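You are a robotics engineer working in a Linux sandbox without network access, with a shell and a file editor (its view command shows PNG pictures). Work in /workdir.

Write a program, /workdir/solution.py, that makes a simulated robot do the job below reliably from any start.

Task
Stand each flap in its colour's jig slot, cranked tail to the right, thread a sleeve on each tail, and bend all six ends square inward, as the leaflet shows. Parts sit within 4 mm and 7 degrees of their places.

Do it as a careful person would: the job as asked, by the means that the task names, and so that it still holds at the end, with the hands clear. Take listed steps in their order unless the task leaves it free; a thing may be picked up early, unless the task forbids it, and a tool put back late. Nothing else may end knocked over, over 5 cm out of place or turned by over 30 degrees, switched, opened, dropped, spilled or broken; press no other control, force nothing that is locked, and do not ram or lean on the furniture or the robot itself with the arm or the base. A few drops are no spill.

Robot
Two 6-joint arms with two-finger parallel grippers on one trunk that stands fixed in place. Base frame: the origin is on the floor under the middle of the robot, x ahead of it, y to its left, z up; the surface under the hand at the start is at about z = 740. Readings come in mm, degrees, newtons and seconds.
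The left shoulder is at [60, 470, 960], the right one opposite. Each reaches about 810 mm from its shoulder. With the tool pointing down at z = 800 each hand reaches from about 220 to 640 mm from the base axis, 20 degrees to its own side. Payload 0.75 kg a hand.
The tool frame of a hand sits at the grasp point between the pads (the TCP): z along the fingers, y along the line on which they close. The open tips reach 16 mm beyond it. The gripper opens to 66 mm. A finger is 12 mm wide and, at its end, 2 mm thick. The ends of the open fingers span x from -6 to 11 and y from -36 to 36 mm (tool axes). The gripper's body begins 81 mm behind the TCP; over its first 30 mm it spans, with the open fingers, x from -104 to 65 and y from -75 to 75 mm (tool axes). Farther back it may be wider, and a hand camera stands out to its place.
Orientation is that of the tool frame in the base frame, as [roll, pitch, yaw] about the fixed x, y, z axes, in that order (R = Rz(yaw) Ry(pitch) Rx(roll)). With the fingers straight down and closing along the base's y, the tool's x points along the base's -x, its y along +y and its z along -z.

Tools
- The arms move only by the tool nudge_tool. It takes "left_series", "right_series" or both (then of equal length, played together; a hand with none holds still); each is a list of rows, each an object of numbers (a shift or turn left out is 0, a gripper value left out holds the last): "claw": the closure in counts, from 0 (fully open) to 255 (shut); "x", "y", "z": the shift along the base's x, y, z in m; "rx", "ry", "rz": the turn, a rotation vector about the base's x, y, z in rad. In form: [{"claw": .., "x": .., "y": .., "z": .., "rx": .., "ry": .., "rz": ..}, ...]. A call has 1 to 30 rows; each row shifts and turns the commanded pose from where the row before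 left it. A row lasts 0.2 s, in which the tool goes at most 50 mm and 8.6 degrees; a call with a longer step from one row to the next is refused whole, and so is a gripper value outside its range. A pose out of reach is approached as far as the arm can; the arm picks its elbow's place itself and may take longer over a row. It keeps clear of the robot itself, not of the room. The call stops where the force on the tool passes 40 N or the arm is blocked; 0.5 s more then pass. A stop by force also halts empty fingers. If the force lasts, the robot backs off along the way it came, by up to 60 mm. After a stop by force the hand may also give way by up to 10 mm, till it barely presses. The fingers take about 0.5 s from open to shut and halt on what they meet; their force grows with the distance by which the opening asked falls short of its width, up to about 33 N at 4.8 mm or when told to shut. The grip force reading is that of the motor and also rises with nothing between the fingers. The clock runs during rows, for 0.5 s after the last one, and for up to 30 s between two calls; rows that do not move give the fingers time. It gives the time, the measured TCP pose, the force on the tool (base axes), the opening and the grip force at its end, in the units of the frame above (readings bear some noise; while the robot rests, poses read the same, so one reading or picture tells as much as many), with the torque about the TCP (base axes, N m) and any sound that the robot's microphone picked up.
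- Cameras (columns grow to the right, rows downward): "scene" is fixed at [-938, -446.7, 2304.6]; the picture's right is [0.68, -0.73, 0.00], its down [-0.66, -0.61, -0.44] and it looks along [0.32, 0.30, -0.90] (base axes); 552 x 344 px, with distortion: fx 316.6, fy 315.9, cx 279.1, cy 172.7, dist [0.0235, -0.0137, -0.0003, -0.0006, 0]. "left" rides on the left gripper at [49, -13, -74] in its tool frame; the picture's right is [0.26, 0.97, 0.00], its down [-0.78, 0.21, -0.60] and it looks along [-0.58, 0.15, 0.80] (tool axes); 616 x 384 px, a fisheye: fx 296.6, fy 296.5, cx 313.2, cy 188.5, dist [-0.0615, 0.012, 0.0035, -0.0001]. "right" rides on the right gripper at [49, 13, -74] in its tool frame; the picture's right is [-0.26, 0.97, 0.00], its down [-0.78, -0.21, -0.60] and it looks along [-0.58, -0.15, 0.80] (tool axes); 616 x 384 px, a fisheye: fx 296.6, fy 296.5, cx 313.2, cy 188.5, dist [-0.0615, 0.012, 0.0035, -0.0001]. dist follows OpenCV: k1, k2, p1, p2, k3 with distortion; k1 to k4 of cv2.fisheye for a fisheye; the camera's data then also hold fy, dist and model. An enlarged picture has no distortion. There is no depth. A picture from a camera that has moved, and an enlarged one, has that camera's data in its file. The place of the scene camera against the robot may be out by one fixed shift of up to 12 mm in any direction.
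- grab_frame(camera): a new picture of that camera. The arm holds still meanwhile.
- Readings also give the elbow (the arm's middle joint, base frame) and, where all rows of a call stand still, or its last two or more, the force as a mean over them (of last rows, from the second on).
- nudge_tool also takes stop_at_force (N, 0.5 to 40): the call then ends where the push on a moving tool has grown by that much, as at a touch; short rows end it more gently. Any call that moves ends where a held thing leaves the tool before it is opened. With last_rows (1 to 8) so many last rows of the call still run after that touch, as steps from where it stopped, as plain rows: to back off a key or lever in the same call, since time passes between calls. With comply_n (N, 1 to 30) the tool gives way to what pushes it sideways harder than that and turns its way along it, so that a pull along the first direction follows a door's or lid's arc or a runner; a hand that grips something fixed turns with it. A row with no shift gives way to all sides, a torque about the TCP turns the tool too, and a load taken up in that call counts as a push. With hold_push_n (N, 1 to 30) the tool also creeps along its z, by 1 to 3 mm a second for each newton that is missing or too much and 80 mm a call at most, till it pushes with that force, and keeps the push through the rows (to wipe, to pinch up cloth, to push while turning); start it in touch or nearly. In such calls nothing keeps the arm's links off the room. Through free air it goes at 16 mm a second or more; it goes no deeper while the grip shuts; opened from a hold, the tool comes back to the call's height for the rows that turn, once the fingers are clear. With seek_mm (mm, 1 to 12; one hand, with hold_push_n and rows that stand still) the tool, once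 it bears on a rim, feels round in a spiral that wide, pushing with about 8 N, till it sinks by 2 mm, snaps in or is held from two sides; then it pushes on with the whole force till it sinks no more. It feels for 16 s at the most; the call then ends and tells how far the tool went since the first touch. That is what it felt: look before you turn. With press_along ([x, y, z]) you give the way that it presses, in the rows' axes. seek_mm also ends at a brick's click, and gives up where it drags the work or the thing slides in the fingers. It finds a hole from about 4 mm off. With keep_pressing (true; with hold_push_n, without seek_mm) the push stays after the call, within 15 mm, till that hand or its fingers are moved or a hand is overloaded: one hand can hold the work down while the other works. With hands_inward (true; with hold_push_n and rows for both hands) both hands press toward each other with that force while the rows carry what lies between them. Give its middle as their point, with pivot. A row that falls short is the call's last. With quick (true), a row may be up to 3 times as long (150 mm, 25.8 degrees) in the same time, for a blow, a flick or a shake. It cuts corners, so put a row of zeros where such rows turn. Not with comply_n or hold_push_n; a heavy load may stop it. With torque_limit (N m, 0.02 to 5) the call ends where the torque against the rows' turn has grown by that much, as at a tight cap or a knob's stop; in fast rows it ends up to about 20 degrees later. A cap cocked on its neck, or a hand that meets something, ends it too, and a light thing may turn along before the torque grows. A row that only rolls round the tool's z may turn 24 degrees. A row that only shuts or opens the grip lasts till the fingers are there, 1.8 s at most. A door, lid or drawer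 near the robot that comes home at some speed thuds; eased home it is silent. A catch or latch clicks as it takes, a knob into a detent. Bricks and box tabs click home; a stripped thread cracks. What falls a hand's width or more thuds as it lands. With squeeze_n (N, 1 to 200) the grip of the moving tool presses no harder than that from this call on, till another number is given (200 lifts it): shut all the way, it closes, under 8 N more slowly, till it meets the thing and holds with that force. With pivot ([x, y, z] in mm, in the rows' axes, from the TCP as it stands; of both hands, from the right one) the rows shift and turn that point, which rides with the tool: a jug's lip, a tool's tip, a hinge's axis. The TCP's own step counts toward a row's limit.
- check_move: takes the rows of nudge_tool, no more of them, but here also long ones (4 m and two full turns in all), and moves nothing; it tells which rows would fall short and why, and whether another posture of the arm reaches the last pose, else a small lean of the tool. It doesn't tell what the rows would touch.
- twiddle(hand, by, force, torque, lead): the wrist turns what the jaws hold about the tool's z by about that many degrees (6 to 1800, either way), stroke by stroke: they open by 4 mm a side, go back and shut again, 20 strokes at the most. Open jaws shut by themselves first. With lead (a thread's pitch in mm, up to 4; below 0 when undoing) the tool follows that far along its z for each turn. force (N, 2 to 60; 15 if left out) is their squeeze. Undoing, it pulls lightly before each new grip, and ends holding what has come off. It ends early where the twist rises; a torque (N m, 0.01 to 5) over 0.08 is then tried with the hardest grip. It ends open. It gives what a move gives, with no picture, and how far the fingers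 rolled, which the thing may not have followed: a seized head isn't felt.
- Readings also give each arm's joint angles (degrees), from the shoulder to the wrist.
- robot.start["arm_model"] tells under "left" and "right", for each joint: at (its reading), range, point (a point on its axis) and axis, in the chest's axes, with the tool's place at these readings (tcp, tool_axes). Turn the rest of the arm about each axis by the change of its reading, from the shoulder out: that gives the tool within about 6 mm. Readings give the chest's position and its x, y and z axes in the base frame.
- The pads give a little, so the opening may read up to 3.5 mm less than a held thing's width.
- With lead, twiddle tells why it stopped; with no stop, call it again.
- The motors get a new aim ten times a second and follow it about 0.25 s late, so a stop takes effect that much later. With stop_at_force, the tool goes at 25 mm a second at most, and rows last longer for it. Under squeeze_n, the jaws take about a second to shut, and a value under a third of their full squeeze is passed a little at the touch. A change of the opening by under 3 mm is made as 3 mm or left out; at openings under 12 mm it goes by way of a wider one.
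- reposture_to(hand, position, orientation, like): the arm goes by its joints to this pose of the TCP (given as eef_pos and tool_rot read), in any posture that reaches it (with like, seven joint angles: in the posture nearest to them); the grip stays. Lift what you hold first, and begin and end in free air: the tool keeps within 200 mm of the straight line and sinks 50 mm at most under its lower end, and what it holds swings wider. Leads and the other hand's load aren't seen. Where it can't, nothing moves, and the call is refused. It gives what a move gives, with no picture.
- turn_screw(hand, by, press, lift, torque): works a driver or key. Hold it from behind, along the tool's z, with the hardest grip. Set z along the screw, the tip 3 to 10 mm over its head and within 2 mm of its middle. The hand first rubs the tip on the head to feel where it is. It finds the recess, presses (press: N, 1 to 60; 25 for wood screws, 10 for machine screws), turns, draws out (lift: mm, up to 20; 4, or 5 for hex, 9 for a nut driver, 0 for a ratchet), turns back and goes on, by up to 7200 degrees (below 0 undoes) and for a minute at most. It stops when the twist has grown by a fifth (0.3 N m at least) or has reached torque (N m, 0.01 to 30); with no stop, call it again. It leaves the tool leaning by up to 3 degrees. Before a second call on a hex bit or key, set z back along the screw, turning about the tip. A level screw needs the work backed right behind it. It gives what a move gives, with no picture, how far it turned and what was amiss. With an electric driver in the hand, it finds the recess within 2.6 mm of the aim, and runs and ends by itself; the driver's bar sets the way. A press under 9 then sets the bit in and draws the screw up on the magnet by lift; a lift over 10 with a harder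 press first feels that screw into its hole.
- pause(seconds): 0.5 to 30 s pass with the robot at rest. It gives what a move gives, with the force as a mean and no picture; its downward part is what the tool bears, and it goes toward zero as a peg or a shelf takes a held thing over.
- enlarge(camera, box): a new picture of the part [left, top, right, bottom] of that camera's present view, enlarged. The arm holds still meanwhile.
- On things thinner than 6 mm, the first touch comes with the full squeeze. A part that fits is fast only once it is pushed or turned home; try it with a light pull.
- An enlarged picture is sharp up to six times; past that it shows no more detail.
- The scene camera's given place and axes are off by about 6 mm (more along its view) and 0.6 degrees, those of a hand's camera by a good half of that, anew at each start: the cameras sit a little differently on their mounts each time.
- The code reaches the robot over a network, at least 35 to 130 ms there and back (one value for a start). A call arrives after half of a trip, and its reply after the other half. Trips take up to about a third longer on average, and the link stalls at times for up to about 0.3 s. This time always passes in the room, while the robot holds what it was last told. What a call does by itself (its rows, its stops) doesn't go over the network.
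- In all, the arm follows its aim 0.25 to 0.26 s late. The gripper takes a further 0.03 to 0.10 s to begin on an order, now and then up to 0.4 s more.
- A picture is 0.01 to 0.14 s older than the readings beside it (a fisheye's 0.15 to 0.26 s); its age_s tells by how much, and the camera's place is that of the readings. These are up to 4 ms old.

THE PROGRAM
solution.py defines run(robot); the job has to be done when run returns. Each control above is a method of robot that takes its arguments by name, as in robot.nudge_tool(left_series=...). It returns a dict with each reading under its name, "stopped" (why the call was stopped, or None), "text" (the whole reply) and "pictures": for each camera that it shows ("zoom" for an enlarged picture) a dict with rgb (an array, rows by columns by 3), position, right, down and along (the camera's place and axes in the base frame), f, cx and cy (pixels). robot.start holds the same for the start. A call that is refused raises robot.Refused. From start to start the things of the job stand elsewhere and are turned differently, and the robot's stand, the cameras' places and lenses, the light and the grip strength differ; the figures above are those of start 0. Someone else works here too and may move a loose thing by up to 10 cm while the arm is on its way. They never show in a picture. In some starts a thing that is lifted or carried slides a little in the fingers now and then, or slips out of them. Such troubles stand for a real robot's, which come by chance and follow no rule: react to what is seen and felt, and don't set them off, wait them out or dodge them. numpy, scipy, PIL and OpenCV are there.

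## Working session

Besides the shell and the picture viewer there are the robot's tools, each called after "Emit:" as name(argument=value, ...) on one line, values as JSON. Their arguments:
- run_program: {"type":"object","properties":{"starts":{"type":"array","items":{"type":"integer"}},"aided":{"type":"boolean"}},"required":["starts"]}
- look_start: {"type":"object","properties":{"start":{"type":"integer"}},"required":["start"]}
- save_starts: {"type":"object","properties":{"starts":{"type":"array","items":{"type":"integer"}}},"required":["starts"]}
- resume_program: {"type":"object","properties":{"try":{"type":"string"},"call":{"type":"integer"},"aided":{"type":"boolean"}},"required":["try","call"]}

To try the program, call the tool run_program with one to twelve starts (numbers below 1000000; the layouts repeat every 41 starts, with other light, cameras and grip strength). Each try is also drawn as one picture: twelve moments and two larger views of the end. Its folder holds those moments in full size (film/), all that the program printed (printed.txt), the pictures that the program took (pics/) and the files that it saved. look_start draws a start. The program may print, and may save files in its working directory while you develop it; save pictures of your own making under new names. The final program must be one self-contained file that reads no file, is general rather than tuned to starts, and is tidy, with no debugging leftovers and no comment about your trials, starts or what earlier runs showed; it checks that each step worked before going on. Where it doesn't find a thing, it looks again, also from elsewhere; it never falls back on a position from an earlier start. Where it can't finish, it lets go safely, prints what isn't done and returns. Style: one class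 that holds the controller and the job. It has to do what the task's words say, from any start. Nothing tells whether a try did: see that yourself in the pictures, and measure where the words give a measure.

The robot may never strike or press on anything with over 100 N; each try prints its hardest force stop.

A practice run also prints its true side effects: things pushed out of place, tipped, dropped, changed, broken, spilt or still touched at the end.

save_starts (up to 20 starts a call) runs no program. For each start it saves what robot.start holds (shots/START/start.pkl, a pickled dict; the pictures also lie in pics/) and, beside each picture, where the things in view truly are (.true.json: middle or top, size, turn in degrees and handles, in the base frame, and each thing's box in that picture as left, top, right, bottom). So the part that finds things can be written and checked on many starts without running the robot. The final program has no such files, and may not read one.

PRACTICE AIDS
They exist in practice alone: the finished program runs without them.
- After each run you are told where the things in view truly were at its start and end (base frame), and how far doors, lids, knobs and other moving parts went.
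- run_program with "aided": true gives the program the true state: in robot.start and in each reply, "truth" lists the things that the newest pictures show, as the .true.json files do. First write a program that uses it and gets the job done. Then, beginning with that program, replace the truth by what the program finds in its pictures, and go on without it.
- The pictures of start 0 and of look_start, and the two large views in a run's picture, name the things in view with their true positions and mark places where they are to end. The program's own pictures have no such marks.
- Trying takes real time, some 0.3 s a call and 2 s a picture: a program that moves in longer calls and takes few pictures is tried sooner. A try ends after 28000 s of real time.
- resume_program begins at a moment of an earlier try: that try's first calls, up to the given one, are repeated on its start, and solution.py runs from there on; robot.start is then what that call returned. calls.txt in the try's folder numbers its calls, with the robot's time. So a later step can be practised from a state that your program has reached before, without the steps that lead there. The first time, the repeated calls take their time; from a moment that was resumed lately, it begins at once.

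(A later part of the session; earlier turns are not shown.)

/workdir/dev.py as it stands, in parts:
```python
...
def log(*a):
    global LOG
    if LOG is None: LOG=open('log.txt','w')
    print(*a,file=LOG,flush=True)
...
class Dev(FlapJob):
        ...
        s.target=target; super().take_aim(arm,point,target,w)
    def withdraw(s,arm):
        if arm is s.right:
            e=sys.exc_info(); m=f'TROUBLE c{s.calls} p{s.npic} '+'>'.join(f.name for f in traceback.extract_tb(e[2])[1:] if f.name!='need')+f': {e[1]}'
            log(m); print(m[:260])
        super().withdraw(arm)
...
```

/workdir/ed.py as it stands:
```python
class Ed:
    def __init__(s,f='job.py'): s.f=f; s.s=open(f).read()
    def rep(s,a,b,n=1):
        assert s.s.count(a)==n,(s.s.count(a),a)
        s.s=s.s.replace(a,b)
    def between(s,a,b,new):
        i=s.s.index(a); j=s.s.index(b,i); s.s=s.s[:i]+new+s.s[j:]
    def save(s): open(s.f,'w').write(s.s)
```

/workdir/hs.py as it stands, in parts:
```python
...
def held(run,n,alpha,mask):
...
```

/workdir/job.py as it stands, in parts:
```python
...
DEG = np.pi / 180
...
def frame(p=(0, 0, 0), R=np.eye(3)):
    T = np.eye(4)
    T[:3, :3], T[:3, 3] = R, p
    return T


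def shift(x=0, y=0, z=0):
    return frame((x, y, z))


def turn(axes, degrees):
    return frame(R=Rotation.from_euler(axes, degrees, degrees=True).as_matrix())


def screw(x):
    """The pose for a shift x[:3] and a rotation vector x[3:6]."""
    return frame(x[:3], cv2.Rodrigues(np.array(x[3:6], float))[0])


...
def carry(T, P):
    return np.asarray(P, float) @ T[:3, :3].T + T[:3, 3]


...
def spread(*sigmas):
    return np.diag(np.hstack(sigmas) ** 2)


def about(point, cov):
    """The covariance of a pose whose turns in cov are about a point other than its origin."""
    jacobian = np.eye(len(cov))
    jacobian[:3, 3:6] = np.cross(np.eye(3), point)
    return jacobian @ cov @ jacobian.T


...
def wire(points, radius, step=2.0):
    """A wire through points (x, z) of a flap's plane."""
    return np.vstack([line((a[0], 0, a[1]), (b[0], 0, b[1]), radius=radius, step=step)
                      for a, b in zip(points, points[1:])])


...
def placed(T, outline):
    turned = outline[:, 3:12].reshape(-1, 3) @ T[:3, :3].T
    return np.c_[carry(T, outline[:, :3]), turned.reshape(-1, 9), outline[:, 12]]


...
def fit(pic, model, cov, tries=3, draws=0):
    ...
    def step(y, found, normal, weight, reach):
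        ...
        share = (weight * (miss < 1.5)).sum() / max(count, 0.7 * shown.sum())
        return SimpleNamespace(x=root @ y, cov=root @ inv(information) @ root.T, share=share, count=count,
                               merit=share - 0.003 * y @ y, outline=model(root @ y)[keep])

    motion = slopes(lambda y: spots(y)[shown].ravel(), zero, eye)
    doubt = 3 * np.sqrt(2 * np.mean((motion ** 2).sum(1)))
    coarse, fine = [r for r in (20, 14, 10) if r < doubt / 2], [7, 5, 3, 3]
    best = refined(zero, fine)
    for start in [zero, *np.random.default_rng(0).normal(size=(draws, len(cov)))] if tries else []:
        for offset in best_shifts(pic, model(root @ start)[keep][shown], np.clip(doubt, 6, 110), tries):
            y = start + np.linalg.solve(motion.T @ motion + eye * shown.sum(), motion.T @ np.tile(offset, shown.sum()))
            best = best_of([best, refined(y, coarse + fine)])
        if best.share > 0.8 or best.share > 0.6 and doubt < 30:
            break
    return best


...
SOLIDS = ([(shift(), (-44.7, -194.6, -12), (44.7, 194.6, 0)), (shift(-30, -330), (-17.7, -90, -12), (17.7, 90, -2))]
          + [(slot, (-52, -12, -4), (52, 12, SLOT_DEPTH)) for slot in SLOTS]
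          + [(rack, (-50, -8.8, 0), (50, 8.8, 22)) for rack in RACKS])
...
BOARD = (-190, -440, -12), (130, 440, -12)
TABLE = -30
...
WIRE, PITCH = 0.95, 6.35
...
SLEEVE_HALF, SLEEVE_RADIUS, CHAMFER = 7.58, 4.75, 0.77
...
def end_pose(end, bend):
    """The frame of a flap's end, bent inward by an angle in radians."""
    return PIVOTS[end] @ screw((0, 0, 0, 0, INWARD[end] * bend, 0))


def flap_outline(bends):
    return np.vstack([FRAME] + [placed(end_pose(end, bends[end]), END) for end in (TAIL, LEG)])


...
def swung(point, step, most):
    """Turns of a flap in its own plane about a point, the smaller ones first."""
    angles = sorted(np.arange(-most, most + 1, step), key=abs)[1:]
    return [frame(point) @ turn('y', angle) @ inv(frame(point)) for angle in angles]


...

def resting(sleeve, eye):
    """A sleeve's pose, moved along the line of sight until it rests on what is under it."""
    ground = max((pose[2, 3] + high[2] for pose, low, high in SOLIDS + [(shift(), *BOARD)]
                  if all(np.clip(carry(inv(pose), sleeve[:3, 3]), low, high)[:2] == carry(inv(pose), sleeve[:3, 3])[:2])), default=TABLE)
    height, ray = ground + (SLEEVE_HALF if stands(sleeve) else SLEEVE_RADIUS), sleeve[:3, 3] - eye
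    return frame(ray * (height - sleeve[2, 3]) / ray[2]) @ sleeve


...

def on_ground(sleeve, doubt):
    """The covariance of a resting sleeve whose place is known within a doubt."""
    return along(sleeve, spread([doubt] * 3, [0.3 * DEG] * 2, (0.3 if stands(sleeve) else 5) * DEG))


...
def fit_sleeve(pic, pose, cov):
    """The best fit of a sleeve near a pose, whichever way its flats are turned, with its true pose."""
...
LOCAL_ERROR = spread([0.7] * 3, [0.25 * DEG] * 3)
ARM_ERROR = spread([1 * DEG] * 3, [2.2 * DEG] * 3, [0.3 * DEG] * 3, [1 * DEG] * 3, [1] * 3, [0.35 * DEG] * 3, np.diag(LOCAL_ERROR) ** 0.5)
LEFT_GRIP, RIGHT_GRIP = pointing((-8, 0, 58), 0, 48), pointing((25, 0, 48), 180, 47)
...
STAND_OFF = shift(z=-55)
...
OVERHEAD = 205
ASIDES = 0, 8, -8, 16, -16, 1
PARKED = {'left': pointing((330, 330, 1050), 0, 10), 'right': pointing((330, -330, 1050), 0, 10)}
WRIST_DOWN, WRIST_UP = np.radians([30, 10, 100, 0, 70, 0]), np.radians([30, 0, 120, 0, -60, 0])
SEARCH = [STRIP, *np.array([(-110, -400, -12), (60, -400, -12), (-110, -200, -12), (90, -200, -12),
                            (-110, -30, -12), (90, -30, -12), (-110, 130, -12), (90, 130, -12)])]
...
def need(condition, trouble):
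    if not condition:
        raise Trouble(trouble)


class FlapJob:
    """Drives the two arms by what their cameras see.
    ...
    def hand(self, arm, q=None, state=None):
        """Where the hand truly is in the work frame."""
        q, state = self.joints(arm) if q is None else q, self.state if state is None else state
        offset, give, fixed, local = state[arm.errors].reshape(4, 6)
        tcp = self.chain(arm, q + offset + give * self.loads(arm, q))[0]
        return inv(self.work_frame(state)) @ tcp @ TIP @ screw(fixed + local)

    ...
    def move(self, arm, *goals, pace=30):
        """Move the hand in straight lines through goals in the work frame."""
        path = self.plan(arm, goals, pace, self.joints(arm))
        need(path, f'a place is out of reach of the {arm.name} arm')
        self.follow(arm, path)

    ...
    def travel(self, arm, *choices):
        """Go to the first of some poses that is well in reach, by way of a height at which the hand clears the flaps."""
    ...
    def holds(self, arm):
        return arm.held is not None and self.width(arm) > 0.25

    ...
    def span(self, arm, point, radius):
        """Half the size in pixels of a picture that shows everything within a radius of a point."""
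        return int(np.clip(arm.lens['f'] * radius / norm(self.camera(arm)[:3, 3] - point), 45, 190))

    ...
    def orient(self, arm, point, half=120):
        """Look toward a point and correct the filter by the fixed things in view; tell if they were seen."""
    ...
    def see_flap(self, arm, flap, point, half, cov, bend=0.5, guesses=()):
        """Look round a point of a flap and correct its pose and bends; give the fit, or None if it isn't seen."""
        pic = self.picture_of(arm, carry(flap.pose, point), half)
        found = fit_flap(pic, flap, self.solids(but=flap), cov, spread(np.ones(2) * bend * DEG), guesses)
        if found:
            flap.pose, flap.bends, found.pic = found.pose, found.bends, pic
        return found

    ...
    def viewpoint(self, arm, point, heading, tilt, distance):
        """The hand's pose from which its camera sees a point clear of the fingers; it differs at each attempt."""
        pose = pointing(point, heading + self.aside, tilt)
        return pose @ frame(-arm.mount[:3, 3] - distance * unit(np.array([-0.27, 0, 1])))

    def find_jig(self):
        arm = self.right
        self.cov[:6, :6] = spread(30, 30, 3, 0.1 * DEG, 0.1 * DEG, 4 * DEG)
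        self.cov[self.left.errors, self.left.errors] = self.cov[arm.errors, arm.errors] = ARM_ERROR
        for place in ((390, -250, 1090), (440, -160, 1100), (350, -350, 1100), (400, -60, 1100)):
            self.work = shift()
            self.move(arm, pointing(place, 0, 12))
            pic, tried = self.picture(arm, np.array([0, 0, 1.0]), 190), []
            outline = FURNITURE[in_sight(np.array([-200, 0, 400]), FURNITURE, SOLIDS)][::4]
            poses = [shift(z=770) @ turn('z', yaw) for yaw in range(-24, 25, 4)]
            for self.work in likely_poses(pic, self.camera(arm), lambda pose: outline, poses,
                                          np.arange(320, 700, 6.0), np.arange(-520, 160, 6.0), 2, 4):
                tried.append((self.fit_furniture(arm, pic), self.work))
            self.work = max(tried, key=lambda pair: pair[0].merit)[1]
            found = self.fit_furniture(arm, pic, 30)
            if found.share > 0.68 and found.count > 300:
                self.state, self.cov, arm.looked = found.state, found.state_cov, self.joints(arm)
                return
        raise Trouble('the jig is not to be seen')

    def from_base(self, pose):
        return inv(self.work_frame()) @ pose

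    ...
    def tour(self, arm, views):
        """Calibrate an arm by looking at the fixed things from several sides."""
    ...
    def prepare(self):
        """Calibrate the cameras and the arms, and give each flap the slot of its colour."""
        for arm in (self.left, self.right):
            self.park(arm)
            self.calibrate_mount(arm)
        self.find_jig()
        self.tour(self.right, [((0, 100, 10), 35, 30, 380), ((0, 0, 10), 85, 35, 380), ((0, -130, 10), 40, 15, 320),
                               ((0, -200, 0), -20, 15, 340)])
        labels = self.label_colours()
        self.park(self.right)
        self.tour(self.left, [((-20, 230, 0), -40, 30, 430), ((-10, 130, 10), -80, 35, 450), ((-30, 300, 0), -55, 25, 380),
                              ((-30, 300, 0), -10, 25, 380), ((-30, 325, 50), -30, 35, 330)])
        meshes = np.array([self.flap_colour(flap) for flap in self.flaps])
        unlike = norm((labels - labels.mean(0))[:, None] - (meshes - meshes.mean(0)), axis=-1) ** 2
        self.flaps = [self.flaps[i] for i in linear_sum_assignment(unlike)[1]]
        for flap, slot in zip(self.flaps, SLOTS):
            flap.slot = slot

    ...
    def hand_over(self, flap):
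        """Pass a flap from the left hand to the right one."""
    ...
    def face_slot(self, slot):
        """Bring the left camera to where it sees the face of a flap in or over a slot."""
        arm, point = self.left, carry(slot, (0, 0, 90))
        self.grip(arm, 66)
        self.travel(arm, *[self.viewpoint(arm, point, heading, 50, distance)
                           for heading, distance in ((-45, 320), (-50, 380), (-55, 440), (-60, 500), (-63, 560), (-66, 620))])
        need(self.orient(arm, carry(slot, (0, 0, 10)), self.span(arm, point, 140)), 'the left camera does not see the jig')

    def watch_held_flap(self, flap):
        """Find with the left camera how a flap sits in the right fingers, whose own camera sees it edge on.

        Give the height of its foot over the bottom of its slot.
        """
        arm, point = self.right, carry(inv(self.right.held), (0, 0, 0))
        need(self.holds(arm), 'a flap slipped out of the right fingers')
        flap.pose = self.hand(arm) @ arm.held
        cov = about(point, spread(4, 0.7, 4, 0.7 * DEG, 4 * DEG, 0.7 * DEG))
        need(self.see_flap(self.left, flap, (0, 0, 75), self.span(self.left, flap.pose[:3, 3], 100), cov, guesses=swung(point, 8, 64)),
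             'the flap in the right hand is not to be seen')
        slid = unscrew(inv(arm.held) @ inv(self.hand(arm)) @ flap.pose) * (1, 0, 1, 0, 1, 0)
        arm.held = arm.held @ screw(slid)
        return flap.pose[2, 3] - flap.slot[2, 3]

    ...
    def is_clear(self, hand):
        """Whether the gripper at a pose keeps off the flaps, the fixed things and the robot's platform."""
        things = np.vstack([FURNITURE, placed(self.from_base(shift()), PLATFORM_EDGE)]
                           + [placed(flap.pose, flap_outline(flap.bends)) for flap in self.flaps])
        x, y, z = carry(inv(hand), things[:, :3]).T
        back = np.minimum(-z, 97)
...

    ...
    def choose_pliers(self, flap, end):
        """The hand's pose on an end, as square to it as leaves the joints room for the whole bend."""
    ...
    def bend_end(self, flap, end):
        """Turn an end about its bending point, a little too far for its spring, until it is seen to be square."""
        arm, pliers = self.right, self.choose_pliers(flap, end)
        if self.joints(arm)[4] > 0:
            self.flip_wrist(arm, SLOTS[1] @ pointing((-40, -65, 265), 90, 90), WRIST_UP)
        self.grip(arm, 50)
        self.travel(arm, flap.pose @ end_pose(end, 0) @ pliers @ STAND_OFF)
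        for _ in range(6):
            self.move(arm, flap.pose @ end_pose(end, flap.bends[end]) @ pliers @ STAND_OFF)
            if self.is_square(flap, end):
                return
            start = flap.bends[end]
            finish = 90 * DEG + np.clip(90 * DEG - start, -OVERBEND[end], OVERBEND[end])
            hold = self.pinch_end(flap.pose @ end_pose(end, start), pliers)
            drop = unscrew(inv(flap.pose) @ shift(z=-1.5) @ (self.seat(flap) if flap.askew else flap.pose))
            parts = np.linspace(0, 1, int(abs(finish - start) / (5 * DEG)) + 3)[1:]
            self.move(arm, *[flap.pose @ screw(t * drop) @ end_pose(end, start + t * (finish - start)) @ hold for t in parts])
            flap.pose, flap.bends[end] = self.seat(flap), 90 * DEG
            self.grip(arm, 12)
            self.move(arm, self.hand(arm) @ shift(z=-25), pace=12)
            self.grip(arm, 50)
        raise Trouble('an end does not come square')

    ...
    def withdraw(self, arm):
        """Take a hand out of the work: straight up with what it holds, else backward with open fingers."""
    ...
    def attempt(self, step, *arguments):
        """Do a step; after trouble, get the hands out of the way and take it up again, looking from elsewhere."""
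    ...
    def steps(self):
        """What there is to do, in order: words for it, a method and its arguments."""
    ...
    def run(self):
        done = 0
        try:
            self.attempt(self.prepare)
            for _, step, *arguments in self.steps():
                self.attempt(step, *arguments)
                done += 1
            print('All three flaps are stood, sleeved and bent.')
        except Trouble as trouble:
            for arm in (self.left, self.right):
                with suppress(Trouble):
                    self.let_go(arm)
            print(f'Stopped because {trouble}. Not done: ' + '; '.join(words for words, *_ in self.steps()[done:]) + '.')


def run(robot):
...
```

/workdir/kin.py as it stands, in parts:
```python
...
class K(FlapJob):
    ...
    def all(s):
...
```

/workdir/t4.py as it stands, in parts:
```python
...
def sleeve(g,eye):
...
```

View /workdir/v2.png

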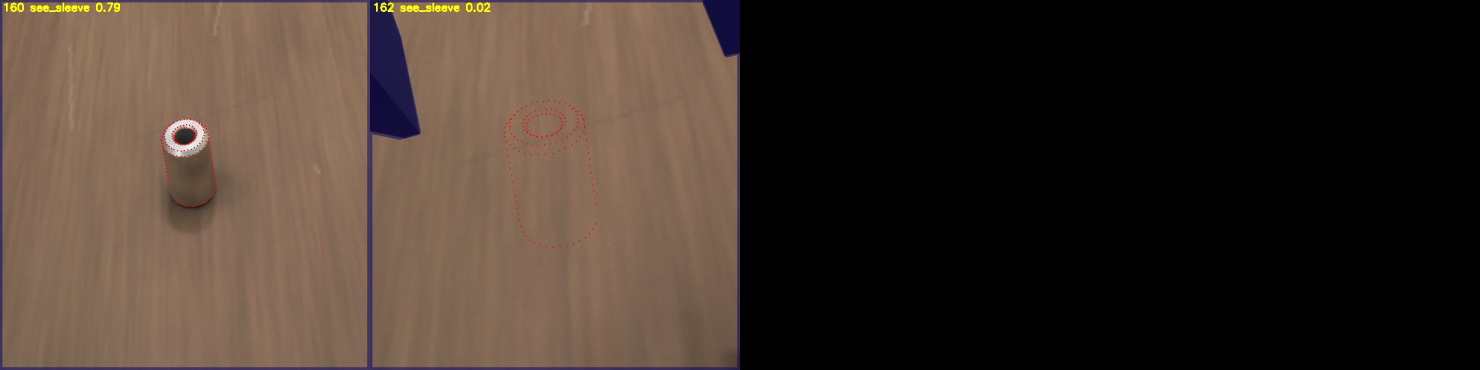

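```bash
cd /workdir && grep -v "^  fit" runs/034*/log.txt | cut -c1-200 | head -24; grep -h "^grip.* 0 ->" runs/02[567]*/log.txt | awk '{print $3,$6}' | sort | uniq -c | tr '\n' ';'
```

```text
grip c42 left 66 -> 65.9 0.2 [0.6, 1.4, -0.5]
move c43 t63 left pick_flap at [-144.6  412.2  198.4] err [ 0.4  1.3 -0.6] q [ 41. -11. 124.  -9.  34.  18.] dq [-0.07  0.04  0.02 -0.32  0.14  0.24] F [-1.2, 0.6, 0.0] w 65.9
  FLAP p20 pick_flap share 0.82 merit 0.81 n 175 moved [ 0.7 -0.9  0.3  0.3 -0.4  0.1] bends [ 0.  -0.2]
grip c46 left 34 -> 34.0 0.0 [0.8, 0.3, 0.2]
move c47 t68 left pick_flap at [-96.6 323.6  99.5] err [ 0.9 -0.8  0.1] q [ 58.  22. 111. -67.  44. 109.] dq [-0.05  0.15 -0.26  0.01  0.   -0.  ] F [0.7, -0.3, -0.8] w 34.0
  FLAP p22 pick_flap share 0.88 merit 0.85 n 165 moved [-0.1  0.7 -0.3  0.1  0.3 -0.1] bends [ 0.  -0.2]
move c50 t71 left pick_flap at [-37.4 322.7  46.4] err [ 0.1 -2.5  0.4] q [ 51.  33. 103. -74.  37. 112.] dq [ 0.1   0.11 -0.36  0.26 -0.12 -0.14] F [0.9, -1.9, -1.0] w 34.0
move c51 t72 left pick_flap at [-36.6 324.7  47.8] err [ 0.9 -0.6  1.9] q [ 51.  33. 103. -74.  38. 113.] dq [-0.01 -0.11 -0.16  0.04  0.09  0.08] F [0.2, -0.3, 1.1] w 34.0
grip c52 left 0 -> 0.7 33.2 [-0.7, 0.9, -0.1]
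move c53 t75 left pick_flap at [-35.8 324.3  64.8] err [ 1.1 -0.5  1.6] q [ 51.  31. 103. -72.  38. 109.] dq [-0.03 -0.06 -0.09 -0.34  0.04  0.4 ] F [2.8, -0.3, -0.5] w 0.7
grip c54 left 20 -> 19.6 0.1 [0.2, -1.1, -1.6]
DROPPED pick_flap
move c55 t79 left pick_flap at [-36.5 324.6  93.6] err [ 0.5 -0.2  1.1] q [ 51.  27. 102. -66.  40. 103.] dq [-0.01 -0.08 -0.07 -0.02  0.03  0.06] F [1.3, -0.8, 1.2] w 19.6
grip c56 left 0 -> 0.0 25.7 [1.1, -1.5, -0.8]
move c57 t83 left pick_flap at [-131.3  324.4  224.9] err [ 0.5  0.2 -0.1] q [ 63.   6. 105. -50.  57.  88.] dq [-0.1  -0.   -0.01  0.06 -0.09 -0.04] F [0.3, -0.9, -0.1] w 0.0
Traceback (most recent call last):
ValueError: not enough values to unpack (expected 2, got 0)

During handling of the above exception, another exception occurred:

Traceback (most recent call last):
```

View /workdir/runs/034_start62/film.png

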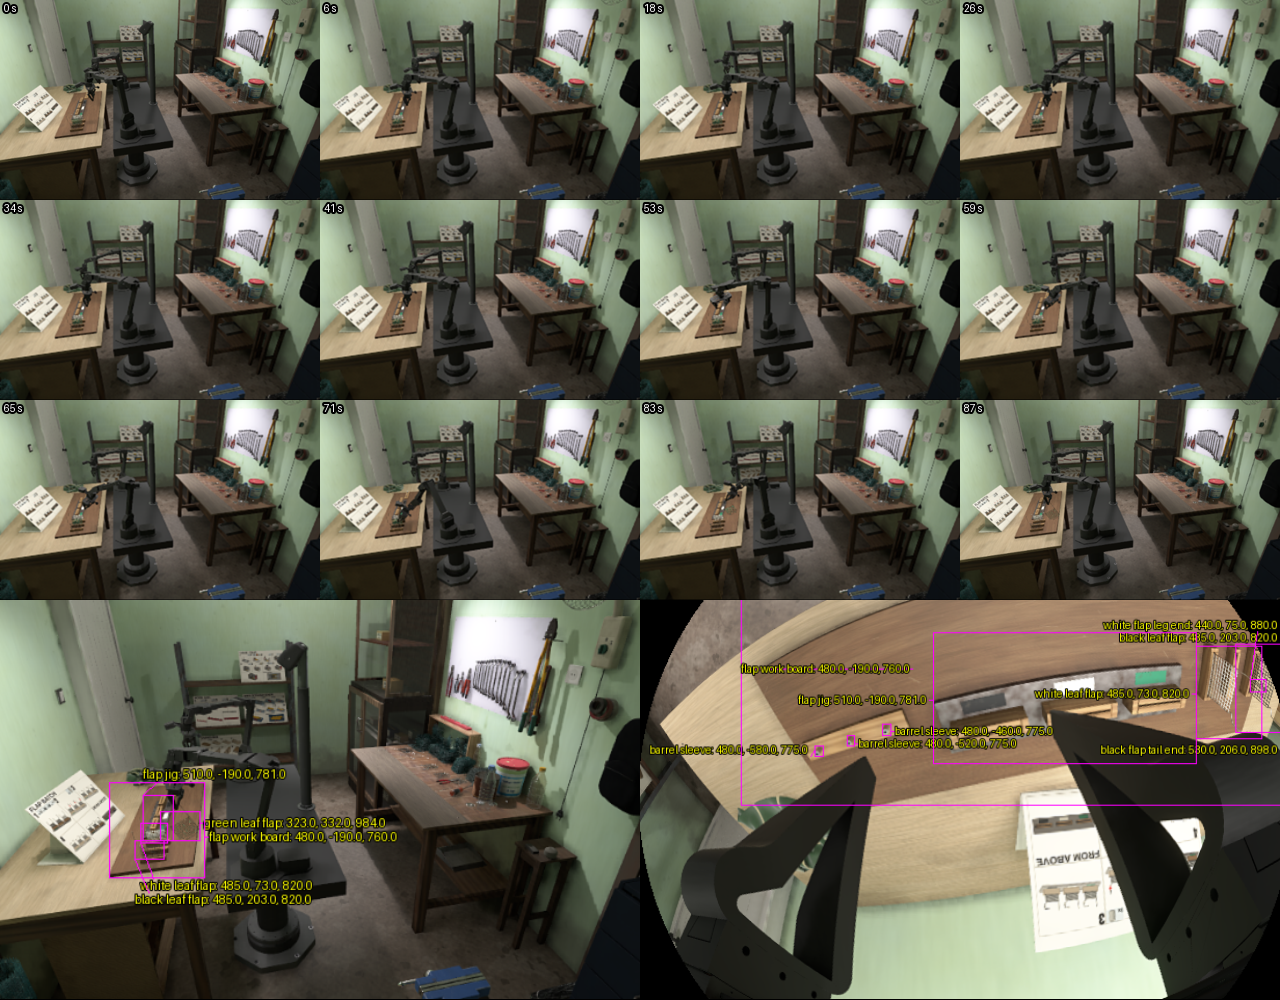

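```bash
cd /workdir && python - <<'E'
from ed import Ed
e=Ed()
e.rep("""        if self.holds(self.left):
            self.hand_over(flap)
""","""        if not self.holds(self.right):
            self.hand_over(flap)
""")
e.rep("""        self.move(arm, shift(z=45) @ self.hand(arm), pace=12)
        self.move(arm, shift(-95""","""        self.move(arm, shift(z=45) @ self.hand(arm), pace=12)
        need(self.holds(arm), 'a flap slipped out of the left fingers')
        self.move(arm, shift(-95""")
e.save()
E
sed -n '/def withdraw/,/def steps/p' job.py
```

```text
    def withdraw(self, arm):
        """Take a hand out of the work: straight up with what it holds, else backward with open fingers."""
        if self.hand(arm)[2, 3] > OVERHEAD + 60:
            return
        stopped = arm.command is None
        if stopped:
            arm.command = self.joints(arm) - SAG * self.loads(arm, self.joints(arm))
        if self.holds(arm):
            self.move(arm, shift(z=60) @ self.hand(arm), pace=15)
        else:
            self.grip(arm, max(self.width(arm), 20))
            self.move(arm, self.hand(arm) @ shift(z=-45), pace=15)
        if stopped:
            arm.command = None

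    def attempt(self, step, *arguments):
        """Do a step; after trouble, get the hands out of the way and take it up again, looking from elsewhere."""
        for self.aside in ASIDES:
            try:
                return step(*arguments)
            except Trouble:
                for arm in (self.right, self.left):
                    with suppress(Trouble):
                        self.withdraw(arm)
                if self.aside == ASIDES[-1]:
                    raise

    def let_go(self, arm):
        """Set down what a hand holds on the free part of the board, and take the hand away."""
        if self.holds(arm):
            now = carry(self.hand(arm), arm.held[:3, 3])
            places = sorted((np.array([x, y, SLEEVE_HALF - 12]) for x in (-120, 90) for y in range(-380, 400, 40)),
                            key=lambda place: norm(place - now))
            self.travel(arm, *filter(self.is_clear, [frame(place - now) @ self.hand(arm) for place in places]))
            self.grip(arm, 30)
        self.park(arm)

    def steps(self):
```

Emit:
resume_program(try="026_start62", call=41)

```text
start 62: the program ran to its end; ended at 407 s after 224 calls; force stops 0; side effects: none; picture: runs/035_start62/film.png
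truly, at the start (base frame, mm): green leaf flap middle [485.0, 138.0, 820.0], turned 0.0 degrees; white leaf flap middle [485.0, 73.0, 820.0], turned 0.0 degrees; black leaf flap middle [485.0, 203.0, 820.0], turned 0.0 degrees; green flap tail end middle [530.0, 141.0, 898.0], turned to 0.0 degrees (shut -110.0, open 110.0); flap jig middle [510.0, -190.0, 781.0], turned -90.0 degrees; flap work board middle [480.0, -190.0, 760.0], turned -90.0 degrees
truly, at the end (base frame, mm): green leaf flap middle [508.0, -64.0, 836.0], turned -90.0 degrees; barrel sleeve middle [480.0, -460.0, 775.0], turned -90.0 degrees; white leaf flap middle [509.0, -195.0, 836.0], turned -90.0 degrees; barrel sleeve middle [480.0, -520.0, 775.0], turned -90.0 degrees; black leaf flap middle [508.0, -325.0, 836.0], turned -90.0 degrees; barrel sleeve middle [480.0, -580.0, 775.0], turned -90.0 degrees; green flap tail end middle [504.0, -109.0, 914.0], turned to 0.0 degrees (shut -110.0, open 110.0); white flap tail end middle [508.0, -240.0, 914.0], turned to 0.0 degrees (shut -110.0, open 110.0); black flap tail end middle [506.0, -370.0, 914.0], turned to 0.0 degrees (shut -110.0, open 110.0); green flap leg end middle [504.0, -19.0, 896.0], turned to -0.0 degrees (shut -110.0, open 110.0); black flap leg end middle [506.0, -280.0, 896.0], turned to -0.0 degrees (shut -110.0, open 110.0); flap jig middle [510.0, -190.0, 781.0], turned -90.0 degrees; flap work board middle [480.0, -190.0, 760.0], turned -90.0 degrees
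truly, parts that move: green flap tail end turns from -110 (shut) to 110 (open) degrees: 0 at the start, 0 to 0 on the way, 0 at the end; black flap leg end turns from -110 (shut) to 110 (open) degrees: -0 at the start, -0 to -0 on the way, -0 at the end; green flap leg end turns from -110 (shut) to 110 (open) degrees: -0 at the start, -0 to -0 on the way, -0 at the end; black flap tail end turns from -110 (shut) to 110 (open) degrees: 0 at the start, 0 to 0 on the way, 0 at the end; white flap leg end turns from -110 (shut) to 110 (open) degrees: 0 at the start, 0 to 0 on the way, -0 at the end; white flap tail end turns from -110 (shut) to 110 (open) degrees: -0 at the start, -0 to -0 on the way, 0 at the end
TROUBLE c55 p23 stand_flap>pick_flap: a flap slipped out of the left fingers
TROUBLE c102 p40 stand_flap>insert_flap>move: provoked
TROUBLE c152 p59 stand_flap>pick_flap: a flap slipped out of the left fingers
TROUBLE c210 p76 stand_flap>insert_flap>move: provoked
TROUBLE c256 p90 stand_flap>insert_flap>move: provoked
```

```bash
cd /workdir && awk 'length>120{print NR": "$0}' job.py; python -m pyflakes job.py 2>&1 | head -5
```

```text
210:     found = uv + (offsets[k] + step * np.clip(0.5 * (a - c) / np.minimum(a - 2 * b + c, -1e-6), -0.5, 0.5))[:, None] * normal
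261:             w = weight / (1 + ((miss + jacobian @ change) / max(reach / part, 0.6)) ** 2) ** 2 / max(reach / 3, 1.5) ** 2
328: FRAME = np.vstack([wire([(-40, 106), (-40, 16), (-15, 1), (20, 1), (40, 12), (40, 75.7), (34.7, 83.5), (50, 92.5), (50, 124)], WIRE),
393:                   if all(np.clip(carry(inv(pose), sleeve[:3, 3]), low, high)[:2] == carry(inv(pose), sleeve[:3, 3])[:2])), default=TABLE)
459: ARM_ERROR = spread([1 * DEG] * 3, [2.2 * DEG] * 3, [0.3 * DEG] * 3, [1 * DEG] * 3, [1] * 3, [0.35 * DEG] * 3, np.diag(LOCAL_ERROR) ** 0.5)
502:         self.flaps = [SimpleNamespace(rack=pose, pose=pose, slot=None, bends=np.zeros(2), carried=False, offered=False, askew=False)
617:             rows += [dict(zip(('x', 'y', 'z', 'rx', 'ry', 'rz'), (np.r_[step / 1000, rotation] / parts).tolist()))] * parts
676:         """Go to the first of some poses that is well in reach, by way of a height at which the hand clears the flaps."""
679:                 ways = [shift(z=OVERHEAD - pose[2, 3]) @ pose for pose in (self.hand(arm), goal) if pose[2, 3] < OVERHEAD - 5]
903:         self.tour(self.left, [((-20, 230, 0), -40, 30, 430), ((-10, 130, 10), -80, 35, 450), ((-30, 300, 0), -55, 25, 380),
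940:         found = self.see_flap(arm, flap, middle, 115, about(LEFT_GRIP[:3, 3], spread([4] * 3, 2 * DEG, 4 * DEG, 2 * DEG)),
962:                            for heading, distance in ((-45, 320), (-50, 380), (-55, 440), (-60, 500), (-63, 560), (-66, 620))])
963:         need(self.orient(arm, carry(slot, (0, 0, 10)), self.span(arm, point, 140)), 'the left camera does not see the jig')
974:         need(self.see_flap(self.left, flap, (0, 0, 75), self.span(self.left, flap.pose[:3, 3], 100), cov, guesses=swung(point, 8, 64)),
1143:         goals = [pointing(place, self.outward(arm, place) + side, 47) @ frame(-arm.held[:3, 3]) for side in (70, -70, 45, -45)]
1167:             fits.append(fit_sleeve(pic, self.hand(arm) @ frame(arm.held[:3, 3]) @ turn('y', angle) @ frame(R=arm.held[:3, :3]), cov))
1183:         need(self.see_flap(self.right, flap, (35, 0, 115), half, LEANING, guesses=swung((0, 0, 10), 2, 6)), 'a tail is not to be seen')
1285:             self.move(arm, *[flap.pose @ screw(t * drop) @ end_pose(end, start + t * (finish - start)) @ hold for t in parts])
1354:             print(f'Stopped because {trouble}. Not done: ' + '; '.join(words for words, *_ in self.steps()[done:]) + '.')
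python3.13: No module named pyflakes
```

```bash
cd /workdir && python - <<'E'
from ed import Ed
e=Ed()
e.rep("""    found = uv + (offsets[k] + step * np.clip(0.5 * (a - c) / np.minimum(a - 2 * b + c, -1e-6), -0.5, 0.5))[:, None] * normal
""","""    vertex = np.clip(0.5 * (a - c) / np.minimum(a - 2 * b + c, -1e-6), -0.5, 0.5)
    found = uv + (offsets[k] + step * vertex)[:, None] * normal
""")
e.rep("""            w = weight / (1 + ((miss + jacobian @ change) / max(reach / part, 0.6)) ** 2) ** 2 / max(reach / 3, 1.5) ** 2
""","""            off = (miss + jacobian @ change) / max(reach / part, 0.6)
            w = weight / (1 + off ** 2) ** 2 / max(reach / 3, 1.5) ** 2
""")
e.rep("""    for start in [zero, *np.random.default_rng(0).normal(size=(draws, len(cov)))] if tries else []:
""","""    if not tries:
        return best
    for start in (zero, *np.random.default_rng(0).normal(size=(draws, len(cov)))):
""")
e.rep("""FRAME = np.vstack([wire([(-40, 106), (-40, 16), (-15, 1), (20, 1), (40, 12), (40, 75.7), (34.7, 83.5), (50, 92.5), (50, 124)], WIRE),
                   wire([(-38, 76.5), (38, 76.5)], 0.6, step=PITCH / 2)])
""","""CORNERS = [(-40, 106), (-40, 16), (-15, 1), (20, 1), (40, 12), (40, 75.7), (34.7, 83.5), (50, 92.5), (50, 124)]
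FRAME = np.vstack([wire(CORNERS, WIRE), wire([(-38, 76.5), (38, 76.5)], 0.6, step=PITCH / 2)])
""")
e.between("def resting(sleeve, eye):","def on_ground(",'''def ground(point):
    """The height of whatever lies under a point."""
    tops = [TABLE]
    for pose, low, high in (*SOLIDS, (shift(), *BOARD)):
        x, y, _ = carry(inv(pose), point)
        if low[0] < x < high[0] and low[1] < y < high[1]:
            tops.append(pose[2, 3] + high[2])
    return max(tops)


def stands(sleeve):
    return abs(sleeve[2, 2]) > 0.7


def resting(sleeve, eye):
    """A sleeve's pose, moved along the line of sight until it rests on what is under it."""
    place = sleeve[:3, 3]
    height = ground(place) + (SLEEVE_HALF if stands(sleeve) else SLEEVE_RADIUS)
    return frame((place - eye) * (height - place[2]) / (place - eye)[2]) @ sleeve


''')
e.rep("""ARM_ERROR = spread([1 * DEG] * 3, [2.2 * DEG] * 3, [0.3 * DEG] * 3, [1 * DEG] * 3, [1] * 3, [0.35 * DEG] * 3, np.diag(LOCAL_ERROR) ** 0.5)
""","""ARM_ERROR = block_diag(spread([1 * DEG] * 3, [2.2 * DEG] * 3), spread([0.3 * DEG] * 3, [1 * DEG] * 3),
                       spread([1] * 3, [0.35 * DEG] * 3), LOCAL_ERROR)
WORK_ERROR = spread(30, 30, 3, 0.1 * DEG, 0.1 * DEG, 4 * DEG)
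""")
e.rep("""        self.cov[:6, :6] = spread(30, 30, 3, 0.1 * DEG, 0.1 * DEG, 4 * DEG)
        self.cov[self.left.errors, self.left.errors] = self.cov[arm.errors, arm.errors] = ARM_ERROR
""","""        self.state, self.cov = np.zeros(54), block_diag(WORK_ERROR, ARM_ERROR, ARM_ERROR)
""")
e.rep('''    def find_jig(self):
''','''    def find_jig(self):
        """Find the work frame, and start the filter from it."""
''')
e.rep("""slot=None, bends=np.zeros(2), carried=False, offered=False, askew=False)
""","""slot=None, bends=np.zeros(2),
                                      carried=False, offered=False, askew=False)
""")
e.rep("""            rows += [dict(zip(('x', 'y', 'z', 'rx', 'ry', 'rz'), (np.r_[step / 1000, rotation] / parts).tolist()))] * parts
""","""            row = np.r_[step / 1000, rotation] / parts
            rows += [dict(zip(('x', 'y', 'z', 'rx', 'ry', 'rz'), row.tolist()))] * parts
""")
e.rep('''"""Go to the first of some poses that is well in reach, by way of a height at which the hand clears the flaps."""''',
      '''"""Go to the first of some poses that is well in reach, by way of a height that clears the flaps."""''')
e.rep("""                ways = [shift(z=OVERHEAD - pose[2, 3]) @ pose for pose in (self.hand(arm), goal) if pose[2, 3] < OVERHEAD - 5]
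""","""                ways = [shift(z=OVERHEAD - pose[2, 3]) @ pose for pose in (self.hand(arm), goal)
                        if pose[2, 3] < OVERHEAD - 5]
""")
e.rep("""        self.tour(self.left, [((-20, 230, 0), -40, 30, 430), ((-10, 130, 10), -80, 35, 450), ((-30, 300, 0), -55, 25, 380),
                              ((-30, 300, 0), -10, 25, 380), ((-30, 325, 50), -30, 35, 330)])
""","""        self.tour(self.left, LEFT_TOUR)
""")
e.rep("""        self.tour(self.right, [((0, 100, 10), 35, 30, 380), ((0, 0, 10), 85, 35, 380), ((0, -130, 10), 40, 15, 320),
                               ((0, -200, 0), -20, 15, 340)])
""","""        self.tour(self.right, RIGHT_TOUR)
""")
e.rep("""SEARCH = [""","""RIGHT_TOUR = [((0, 100, 10), 35, 30, 380), ((0, 0, 10), 85, 35, 380), ((0, -130, 10), 40, 15, 320),
              ((0, -200, 0), -20, 15, 340)]
LEFT_TOUR = [((-20, 230, 0), -40, 30, 430), ((-10, 130, 10), -80, 35, 450), ((-30, 300, 0), -55, 25, 380),
             ((-30, 300, 0), -10, 25, 380), ((-30, 325, 50), -30, 35, 330)]
SEARCH = [""")
e.rep("""        found = self.see_flap(arm, flap, middle, 115, about(LEFT_GRIP[:3, 3], spread([4] * 3, 2 * DEG, 4 * DEG, 2 * DEG)),
                              guesses=swung(LEFT_GRIP[:3, 3], 8, 64))
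""","""        cov = about(LEFT_GRIP[:3, 3], spread([4] * 3, 2 * DEG, 4 * DEG, 2 * DEG))
        found = self.see_flap(arm, flap, middle, 115, cov, guesses=swung(LEFT_GRIP[:3, 3], 8, 64))
""")
e.rep("""        self.travel(arm, *[self.viewpoint(arm, point, heading, 50, distance)
                           for heading, distance in ((-45, 320), (-50, 380), (-55, 440), (-60, 500), (-63, 560), (-66, 620))])
        need(self.orient(arm, carry(slot, (0, 0, 10)), self.span(arm, point, 140)), 'the left camera does not see the jig')
""","""        views = (-45, 320), (-50, 380), (-55, 440), (-60, 500), (-63, 560), (-66, 620)
        self.travel(arm, *[self.viewpoint(arm, point, heading, 50, distance) for heading, distance in views])
        need(self.orient(arm, carry(slot, (0, 0, 10)), self.span(arm, point, 140)), 'the jig is not to be seen')
""")
e.rep("""        need(self.see_flap(self.left, flap, (0, 0, 75), self.span(self.left, flap.pose[:3, 3], 100), cov, guesses=swung(point, 8, 64)),
""","""        half = self.span(self.left, flap.pose[:3, 3], 100)
        need(self.see_flap(self.left, flap, (0, 0, 75), half, cov, guesses=swung(point, 8, 64)),
""")
e.rep("""frame(-arm.held[:3, 3]) for side in (70, -70, 45, -45)]
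""","""frame(-arm.held[:3, 3])
                 for side in (70, -70, 45, -45)]
""")
e.rep("""            fits.append(fit_sleeve(pic, self.hand(arm) @ frame(arm.held[:3, 3]) @ turn('y', angle) @ frame(R=arm.held[:3, :3]), cov))
""","""            held = frame(arm.held[:3, 3]) @ turn('y', angle) @ frame(R=arm.held[:3, :3])
            fits.append(fit_sleeve(pic, self.hand(arm) @ held, cov))
""")
e.rep("""guesses=swung((0, 0, 10), 2, 6)), 'a tail is not to be seen')""","""guesses=swung((0, 0, 10), 2, 6)),
             'a tail is not to be seen')""")
e.rep("""            self.move(arm, *[flap.pose @ screw(t * drop) @ end_pose(end, start + t * (finish - start)) @ hold for t in parts])
""","""            self.move(arm, *[flap.pose @ screw(t * drop) @ end_pose(end, start + t * (finish - start)) @ hold
                             for t in parts])
""")
e.rep("""            print(f'Stopped because {trouble}. Not done: ' + '; '.join(words for words, *_ in self.steps()[done:]) + '.')
""","""            undone = '; '.join(words for words, *_ in self.steps()[done:])
            print(f'Stopped because {trouble}. Not done: {undone}.')
""")
e.rep("""            except Trouble:
                for arm in (self.right, self.left):
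                    with suppress(Trouble):
                        self.withdraw(arm)
                if self.aside == ASIDES[-1]:
                    raise
""","""            except Trouble as trouble:
                last = trouble
            for arm in (self.right, self.left):
                with suppress(Trouble):
                    self.withdraw(arm)
        raise last
""")
e.rep("ASIDES = 0, 8, -8, 16, -16, 1\n","ASIDES = 0, 8, -8, 16, -16, 0\n")
e.rep("""        arm, pliers = self.right, self.choose_pliers(flap, end)
""","""        arm, pliers = self.right, self.choose_pliers(flap, end)
        view = pliers @ STAND_OFF @ shift(z=-abs(self.aside))
""")
e.rep("self.travel(arm, flap.pose @ end_pose(end, 0) @ pliers @ STAND_OFF)","self.travel(arm, flap.pose @ end_pose(end, 0) @ view)")
e.rep("self.move(arm, flap.pose @ end_pose(end, flap.bends[end]) @ pliers @ STAND_OFF)","self.move(arm, flap.pose @ end_pose(end, flap.bends[end]) @ view)")
e.save()
# dev: log troubles where they are raised
s=open('dev.py').read()
i=s.index("    def withdraw(s,arm):"); j=s.index("    def watch_held_flap")
s=s[:i]+'''    def attempt(s,step,*a):
        def logged(*a):
            try: return step(*a)
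            except Trouble:
                e=sys.exc_info(); m=f'TROUBLE c{s.calls} p{s.npic} '+'>'.join(f.name for f in traceback.extract_tb(e[2])[1:] if f.name!='need')+f': {e[1]}'
                log(m); print(m[:200]); raise
        return super().attempt(logged,*a)
'''+s[j:]
open('dev.py','w').write(s)
E
awk 'length>120{print NR": "$0}' job.py
cat > kin2.py <<'E'
from kin import *
class K2(K):
    def note(s,a,path):
        who=next(f.name for f in traceback.extract_stack()[::-1] if f.name not in('note','follow','move','settle','travel','reposture','flip_wrist'))
        if who in('face_slot','tour','label_colours','flap_colour','find_sleeve','has_sleeve','park') and s.work is s.true:
            for q in path:
                if not FlapJob.is_clear(s,s.hand(a,q)@shift(z=12)): s.hit.add(who)
        super().note(a,path)
for x,y in [(460,-240),(460,-190),(510,-190),(460,-290),(510,-240),(460,-340),(560,-140),(510,-140)]:
  out=[]
  for aside in (0,8,-8,16,-16):
    k=K2(x,y); k.aside=aside; k.hit=set()
    try: k.all(); r='ok'
    except Trouble as e: r='FAIL '+'>'.join(f.name for f in traceback.extract_tb(sys.exc_info()[2])[2:-1])
    out.append(f'{r}{k.hit or ""}')
  print(x,y,out)
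E
python kin2.py
```

```text
460 -240 ["ok{'park'}", "ok{'park'}", "ok{'park', 'face_slot'}", "ok{'park'}", "ok{'park', 'face_slot'}"]
460 -190 ["ok{'park'}", "ok{'park'}", "ok{'park', 'face_slot'}", "ok{'park'}", "ok{'park', 'face_slot'}"]
510 -190 ["ok{'park', 'face_slot'}", "ok{'park', 'face_slot'}", "ok{'park', 'face_slot'}", "ok{'park'}", "ok{'park', 'face_slot'}"]
460 -290 ["ok{'park'}", "ok{'park'}", "ok{'park', 'face_slot'}", "ok{'park'}", "ok{'park', 'face_slot'}"]
510 -240 ["ok{'park', 'face_slot'}", "ok{'park', 'face_slot'}", "ok{'park', 'face_slot'}", "ok{'park'}", "ok{'park', 'face_slot'}"]
460 -340 ["ok{'park'}", "ok{'park'}", "ok{'park', 'face_slot'}", "ok{'park'}", "ok{'park', 'face_slot'}"]
560 -140 ["ok{'park', 'face_slot'}", "ok{'park', 'face_slot'}", "ok{'park', 'face_slot'}", "ok{'park', 'face_slot'}", "ok{'park', 'face_slot'}"]
510 -140 ["ok{'park', 'face_slot'}", "ok{'park', 'face_slot'}", "ok{'park', 'face_slot'}", "ok{'park'}", "ok{'park', 'face_slot'}"]
```

```bash
cd /workdir && cat > kin2.py <<'E'
from kin import *
def gap(s,hand,P):
    x,y,z=carry(inv(hand),P).T; back=np.clip(-z,0,97); 
    hy=np.where(-z<97,35+.41*back,75); lo=np.where(-z<90,-5-.36*back,-108); hi=np.where(-z<75,5+.19*back,61)
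    d=np.c_[np.maximum(np.abs(y)-hy,0),np.maximum(np.maximum(lo-x,x-hi),0),np.maximum(np.maximum(z,-z-200),0)]
    return norm(d,axis=1).min()
class K2(K):
    def note(s,a,path):
        who=next(f.name for f in traceback.extract_stack()[::-1] if f.name not in('note','follow','move','settle','travel','reposture','flip_wrist'))
        if who in('face_slot','tour','label_colours','flap_colour','find_sleeve','has_sleeve') and s.work is s.true:
            for q in path:
                h=s.hand(a,q)
                for n,P in(('flaps',np.vstack([placed(f.pose,flap_outline(f.bends)) for f in s.flaps])),('plat',placed(s.from_base(shift()),PLATFORM_EDGE))):
                    g=gap(s,h,P[:,:3])
                    if g<25: s.hit[who+':'+n]=min(s.hit.get(who+':'+n,99),int(g))
        super().note(a,path)
for x,y in [(460,-240),(460,-190),(510,-190),(460,-290),(510,-240),(460,-340),(560,-140),(510,-140)]:
  out=[]
  for aside in (0,8,-8,16,-16):
    k=K2(x,y); k.aside=aside; k.hit={}
    try: k.all(); r='ok'
    except Trouble as e: r='FAIL '+'>'.join(f.name for f in traceback.extract_tb(sys.exc_info()[2])[2:-1])
    out.append(f'{r}{k.hit or ""}')
  print(x,y,out)
E
python kin2.py
```

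```text
460 -240 ["ok{'find_sleeve:flaps': 22}", "ok{'find_sleeve:flaps': 22}", "ok{'face_slot:flaps': 16, 'find_sleeve:flaps': 22}", "ok{'find_sleeve:flaps': 22}", "ok{'face_slot:flaps': 0, 'find_sleeve:flaps': 22}"]
460 -190 ["ok{'find_sleeve:flaps': 22}", "ok{'find_sleeve:flaps': 22}", "ok{'face_slot:flaps': 0, 'find_sleeve:flaps': 22}", "ok{'find_sleeve:flaps': 22}", "ok{'face_slot:flaps': 0, 'find_sleeve:flaps': 22}"]
510 -190 ["ok{'face_slot:flaps': 0, 'find_sleeve:flaps': 22}", "ok{'face_slot:flaps': 12, 'find_sleeve:flaps': 22}", "ok{'face_slot:flaps': 0, 'find_sleeve:flaps': 22}", "ok{'find_sleeve:flaps': 22}", "ok{'face_slot:flaps': 0, 'find_sleeve:flaps': 22}"]
460 -290 ["ok{'find_sleeve:flaps': 22}", "ok{'find_sleeve:flaps': 22}", "ok{'face_slot:flaps': 0, 'find_sleeve:flaps': 22}", "ok{'find_sleeve:flaps': 22}", "ok{'face_slot:flaps': 0, 'find_sleeve:flaps': 22}"]
510 -240 ["ok{'face_slot:flaps': 0, 'find_sleeve:flaps': 22}", "ok{'face_slot:flaps': 0, 'find_sleeve:flaps': 22}", "ok{'face_slot:flaps': 0, 'find_sleeve:flaps': 22}", "ok{'find_sleeve:flaps': 22}", "ok{'face_slot:flaps': 0, 'find_sleeve:flaps': 22}"]
460 -340 ["ok{'find_sleeve:flaps': 22}", "ok{'find_sleeve:flaps': 22}", "ok{'face_slot:flaps': 0, 'find_sleeve:flaps': 22}", "ok{'find_sleeve:flaps': 22}", "ok{'face_slot:flaps': 0, 'find_sleeve:flaps': 22}"]
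560 -140 ["ok{'face_slot:flaps': 0, 'find_sleeve:flaps': 22}", "ok{'face_slot:flaps': 0, 'find_sleeve:flaps': 22}", "ok{'face_slot:flaps': 0, 'find_sleeve:flaps': 22}", "ok{'face_slot:flaps': 0, 'find_sleeve:flaps': 22}", "ok{'face_slot:flaps': 0, 'find_sleeve:flaps': 22}"]
510 -140 ["ok{'face_slot:flaps': 0, 'find_sleeve:flaps': 22}", "ok{'face_slot:flaps': 3, 'find_sleeve:flaps': 22}", "ok{'face_slot:flaps': 0, 'find_sleeve:flaps': 22}", "ok{'find_sleeve:flaps': 22}", "ok{'face_slot:flaps': 0, 'find_sleeve:flaps': 22}"]
```

```bash
cd /workdir && cat > kin3.py <<'E'
from kin import *
from kin2gap import gap
class K2(K):
    def face_slot(s,sl):
        s.trace=[]; super().face_slot(sl); a=s.left
        res=[]
        for i,f in enumerate(s.flaps):
            P=placed(f.pose,flap_outline(f.bends))[:,:3]
            gs=[gap(s,s.hand(a,t[2]['left']),P) for t in s.trace]; k=int(np.argmin(gs))
            if gs[k]<25:
                h=s.hand(a,s.trace[k][2]['left']); j=np.argmin([gap(s,h,p[None]) for p in P]); res.append((i,int(gs[k]),f'{k}/{len(gs)-1}',carry(inv(h),P[j]).round().tolist(),P[j].round().tolist()))
        print('  ',s.pl[-1],s.hand(a)[:3,3].round(),res)
for x,y in [(460,-240),(460,-190),(510,-190),(560,-140)]:
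    print(x,y); k=K2(x,y); k.all()
E
sed -n '2,6p' kin2.py | sed '1i from kin import *' > kin2gap.py; python kin3.py
```

```text
460 -240
   320 [-126.  276.  206.] []
   320 [-126.  146.  206.] []
   380 [-148.   68.  232.] []
460 -190
   320 [-126.  276.  206.] []
   320 [-126.  146.  206.] []
   320 [-126.   16.  206.] []
510 -190
   380 [-148.  328.  232.] []
   320 [-126.  146.  206.] [(1, 0, '9/11', [-12.0, 42.0, -20.0], [-110.0, 230.0, 237.0])]
   320 [-126.   16.  206.] [(2, 0, '12/15', [-70.0, 51.0, -91.0], [-110.0, 140.0, 329.0])]
560 -140
   380 [-148.  328.  232.] []
   320 [-126.  146.  206.] [(1, 0, '8/10', [-14.0, -22.0, -26.0], [-160.0, 180.0, 245.0])]
   320 [-126.   16.  206.] [(2, 0, '9/14', [-21.0, 21.0, -58.0], [-160.0, 180.0, 285.0])]
```

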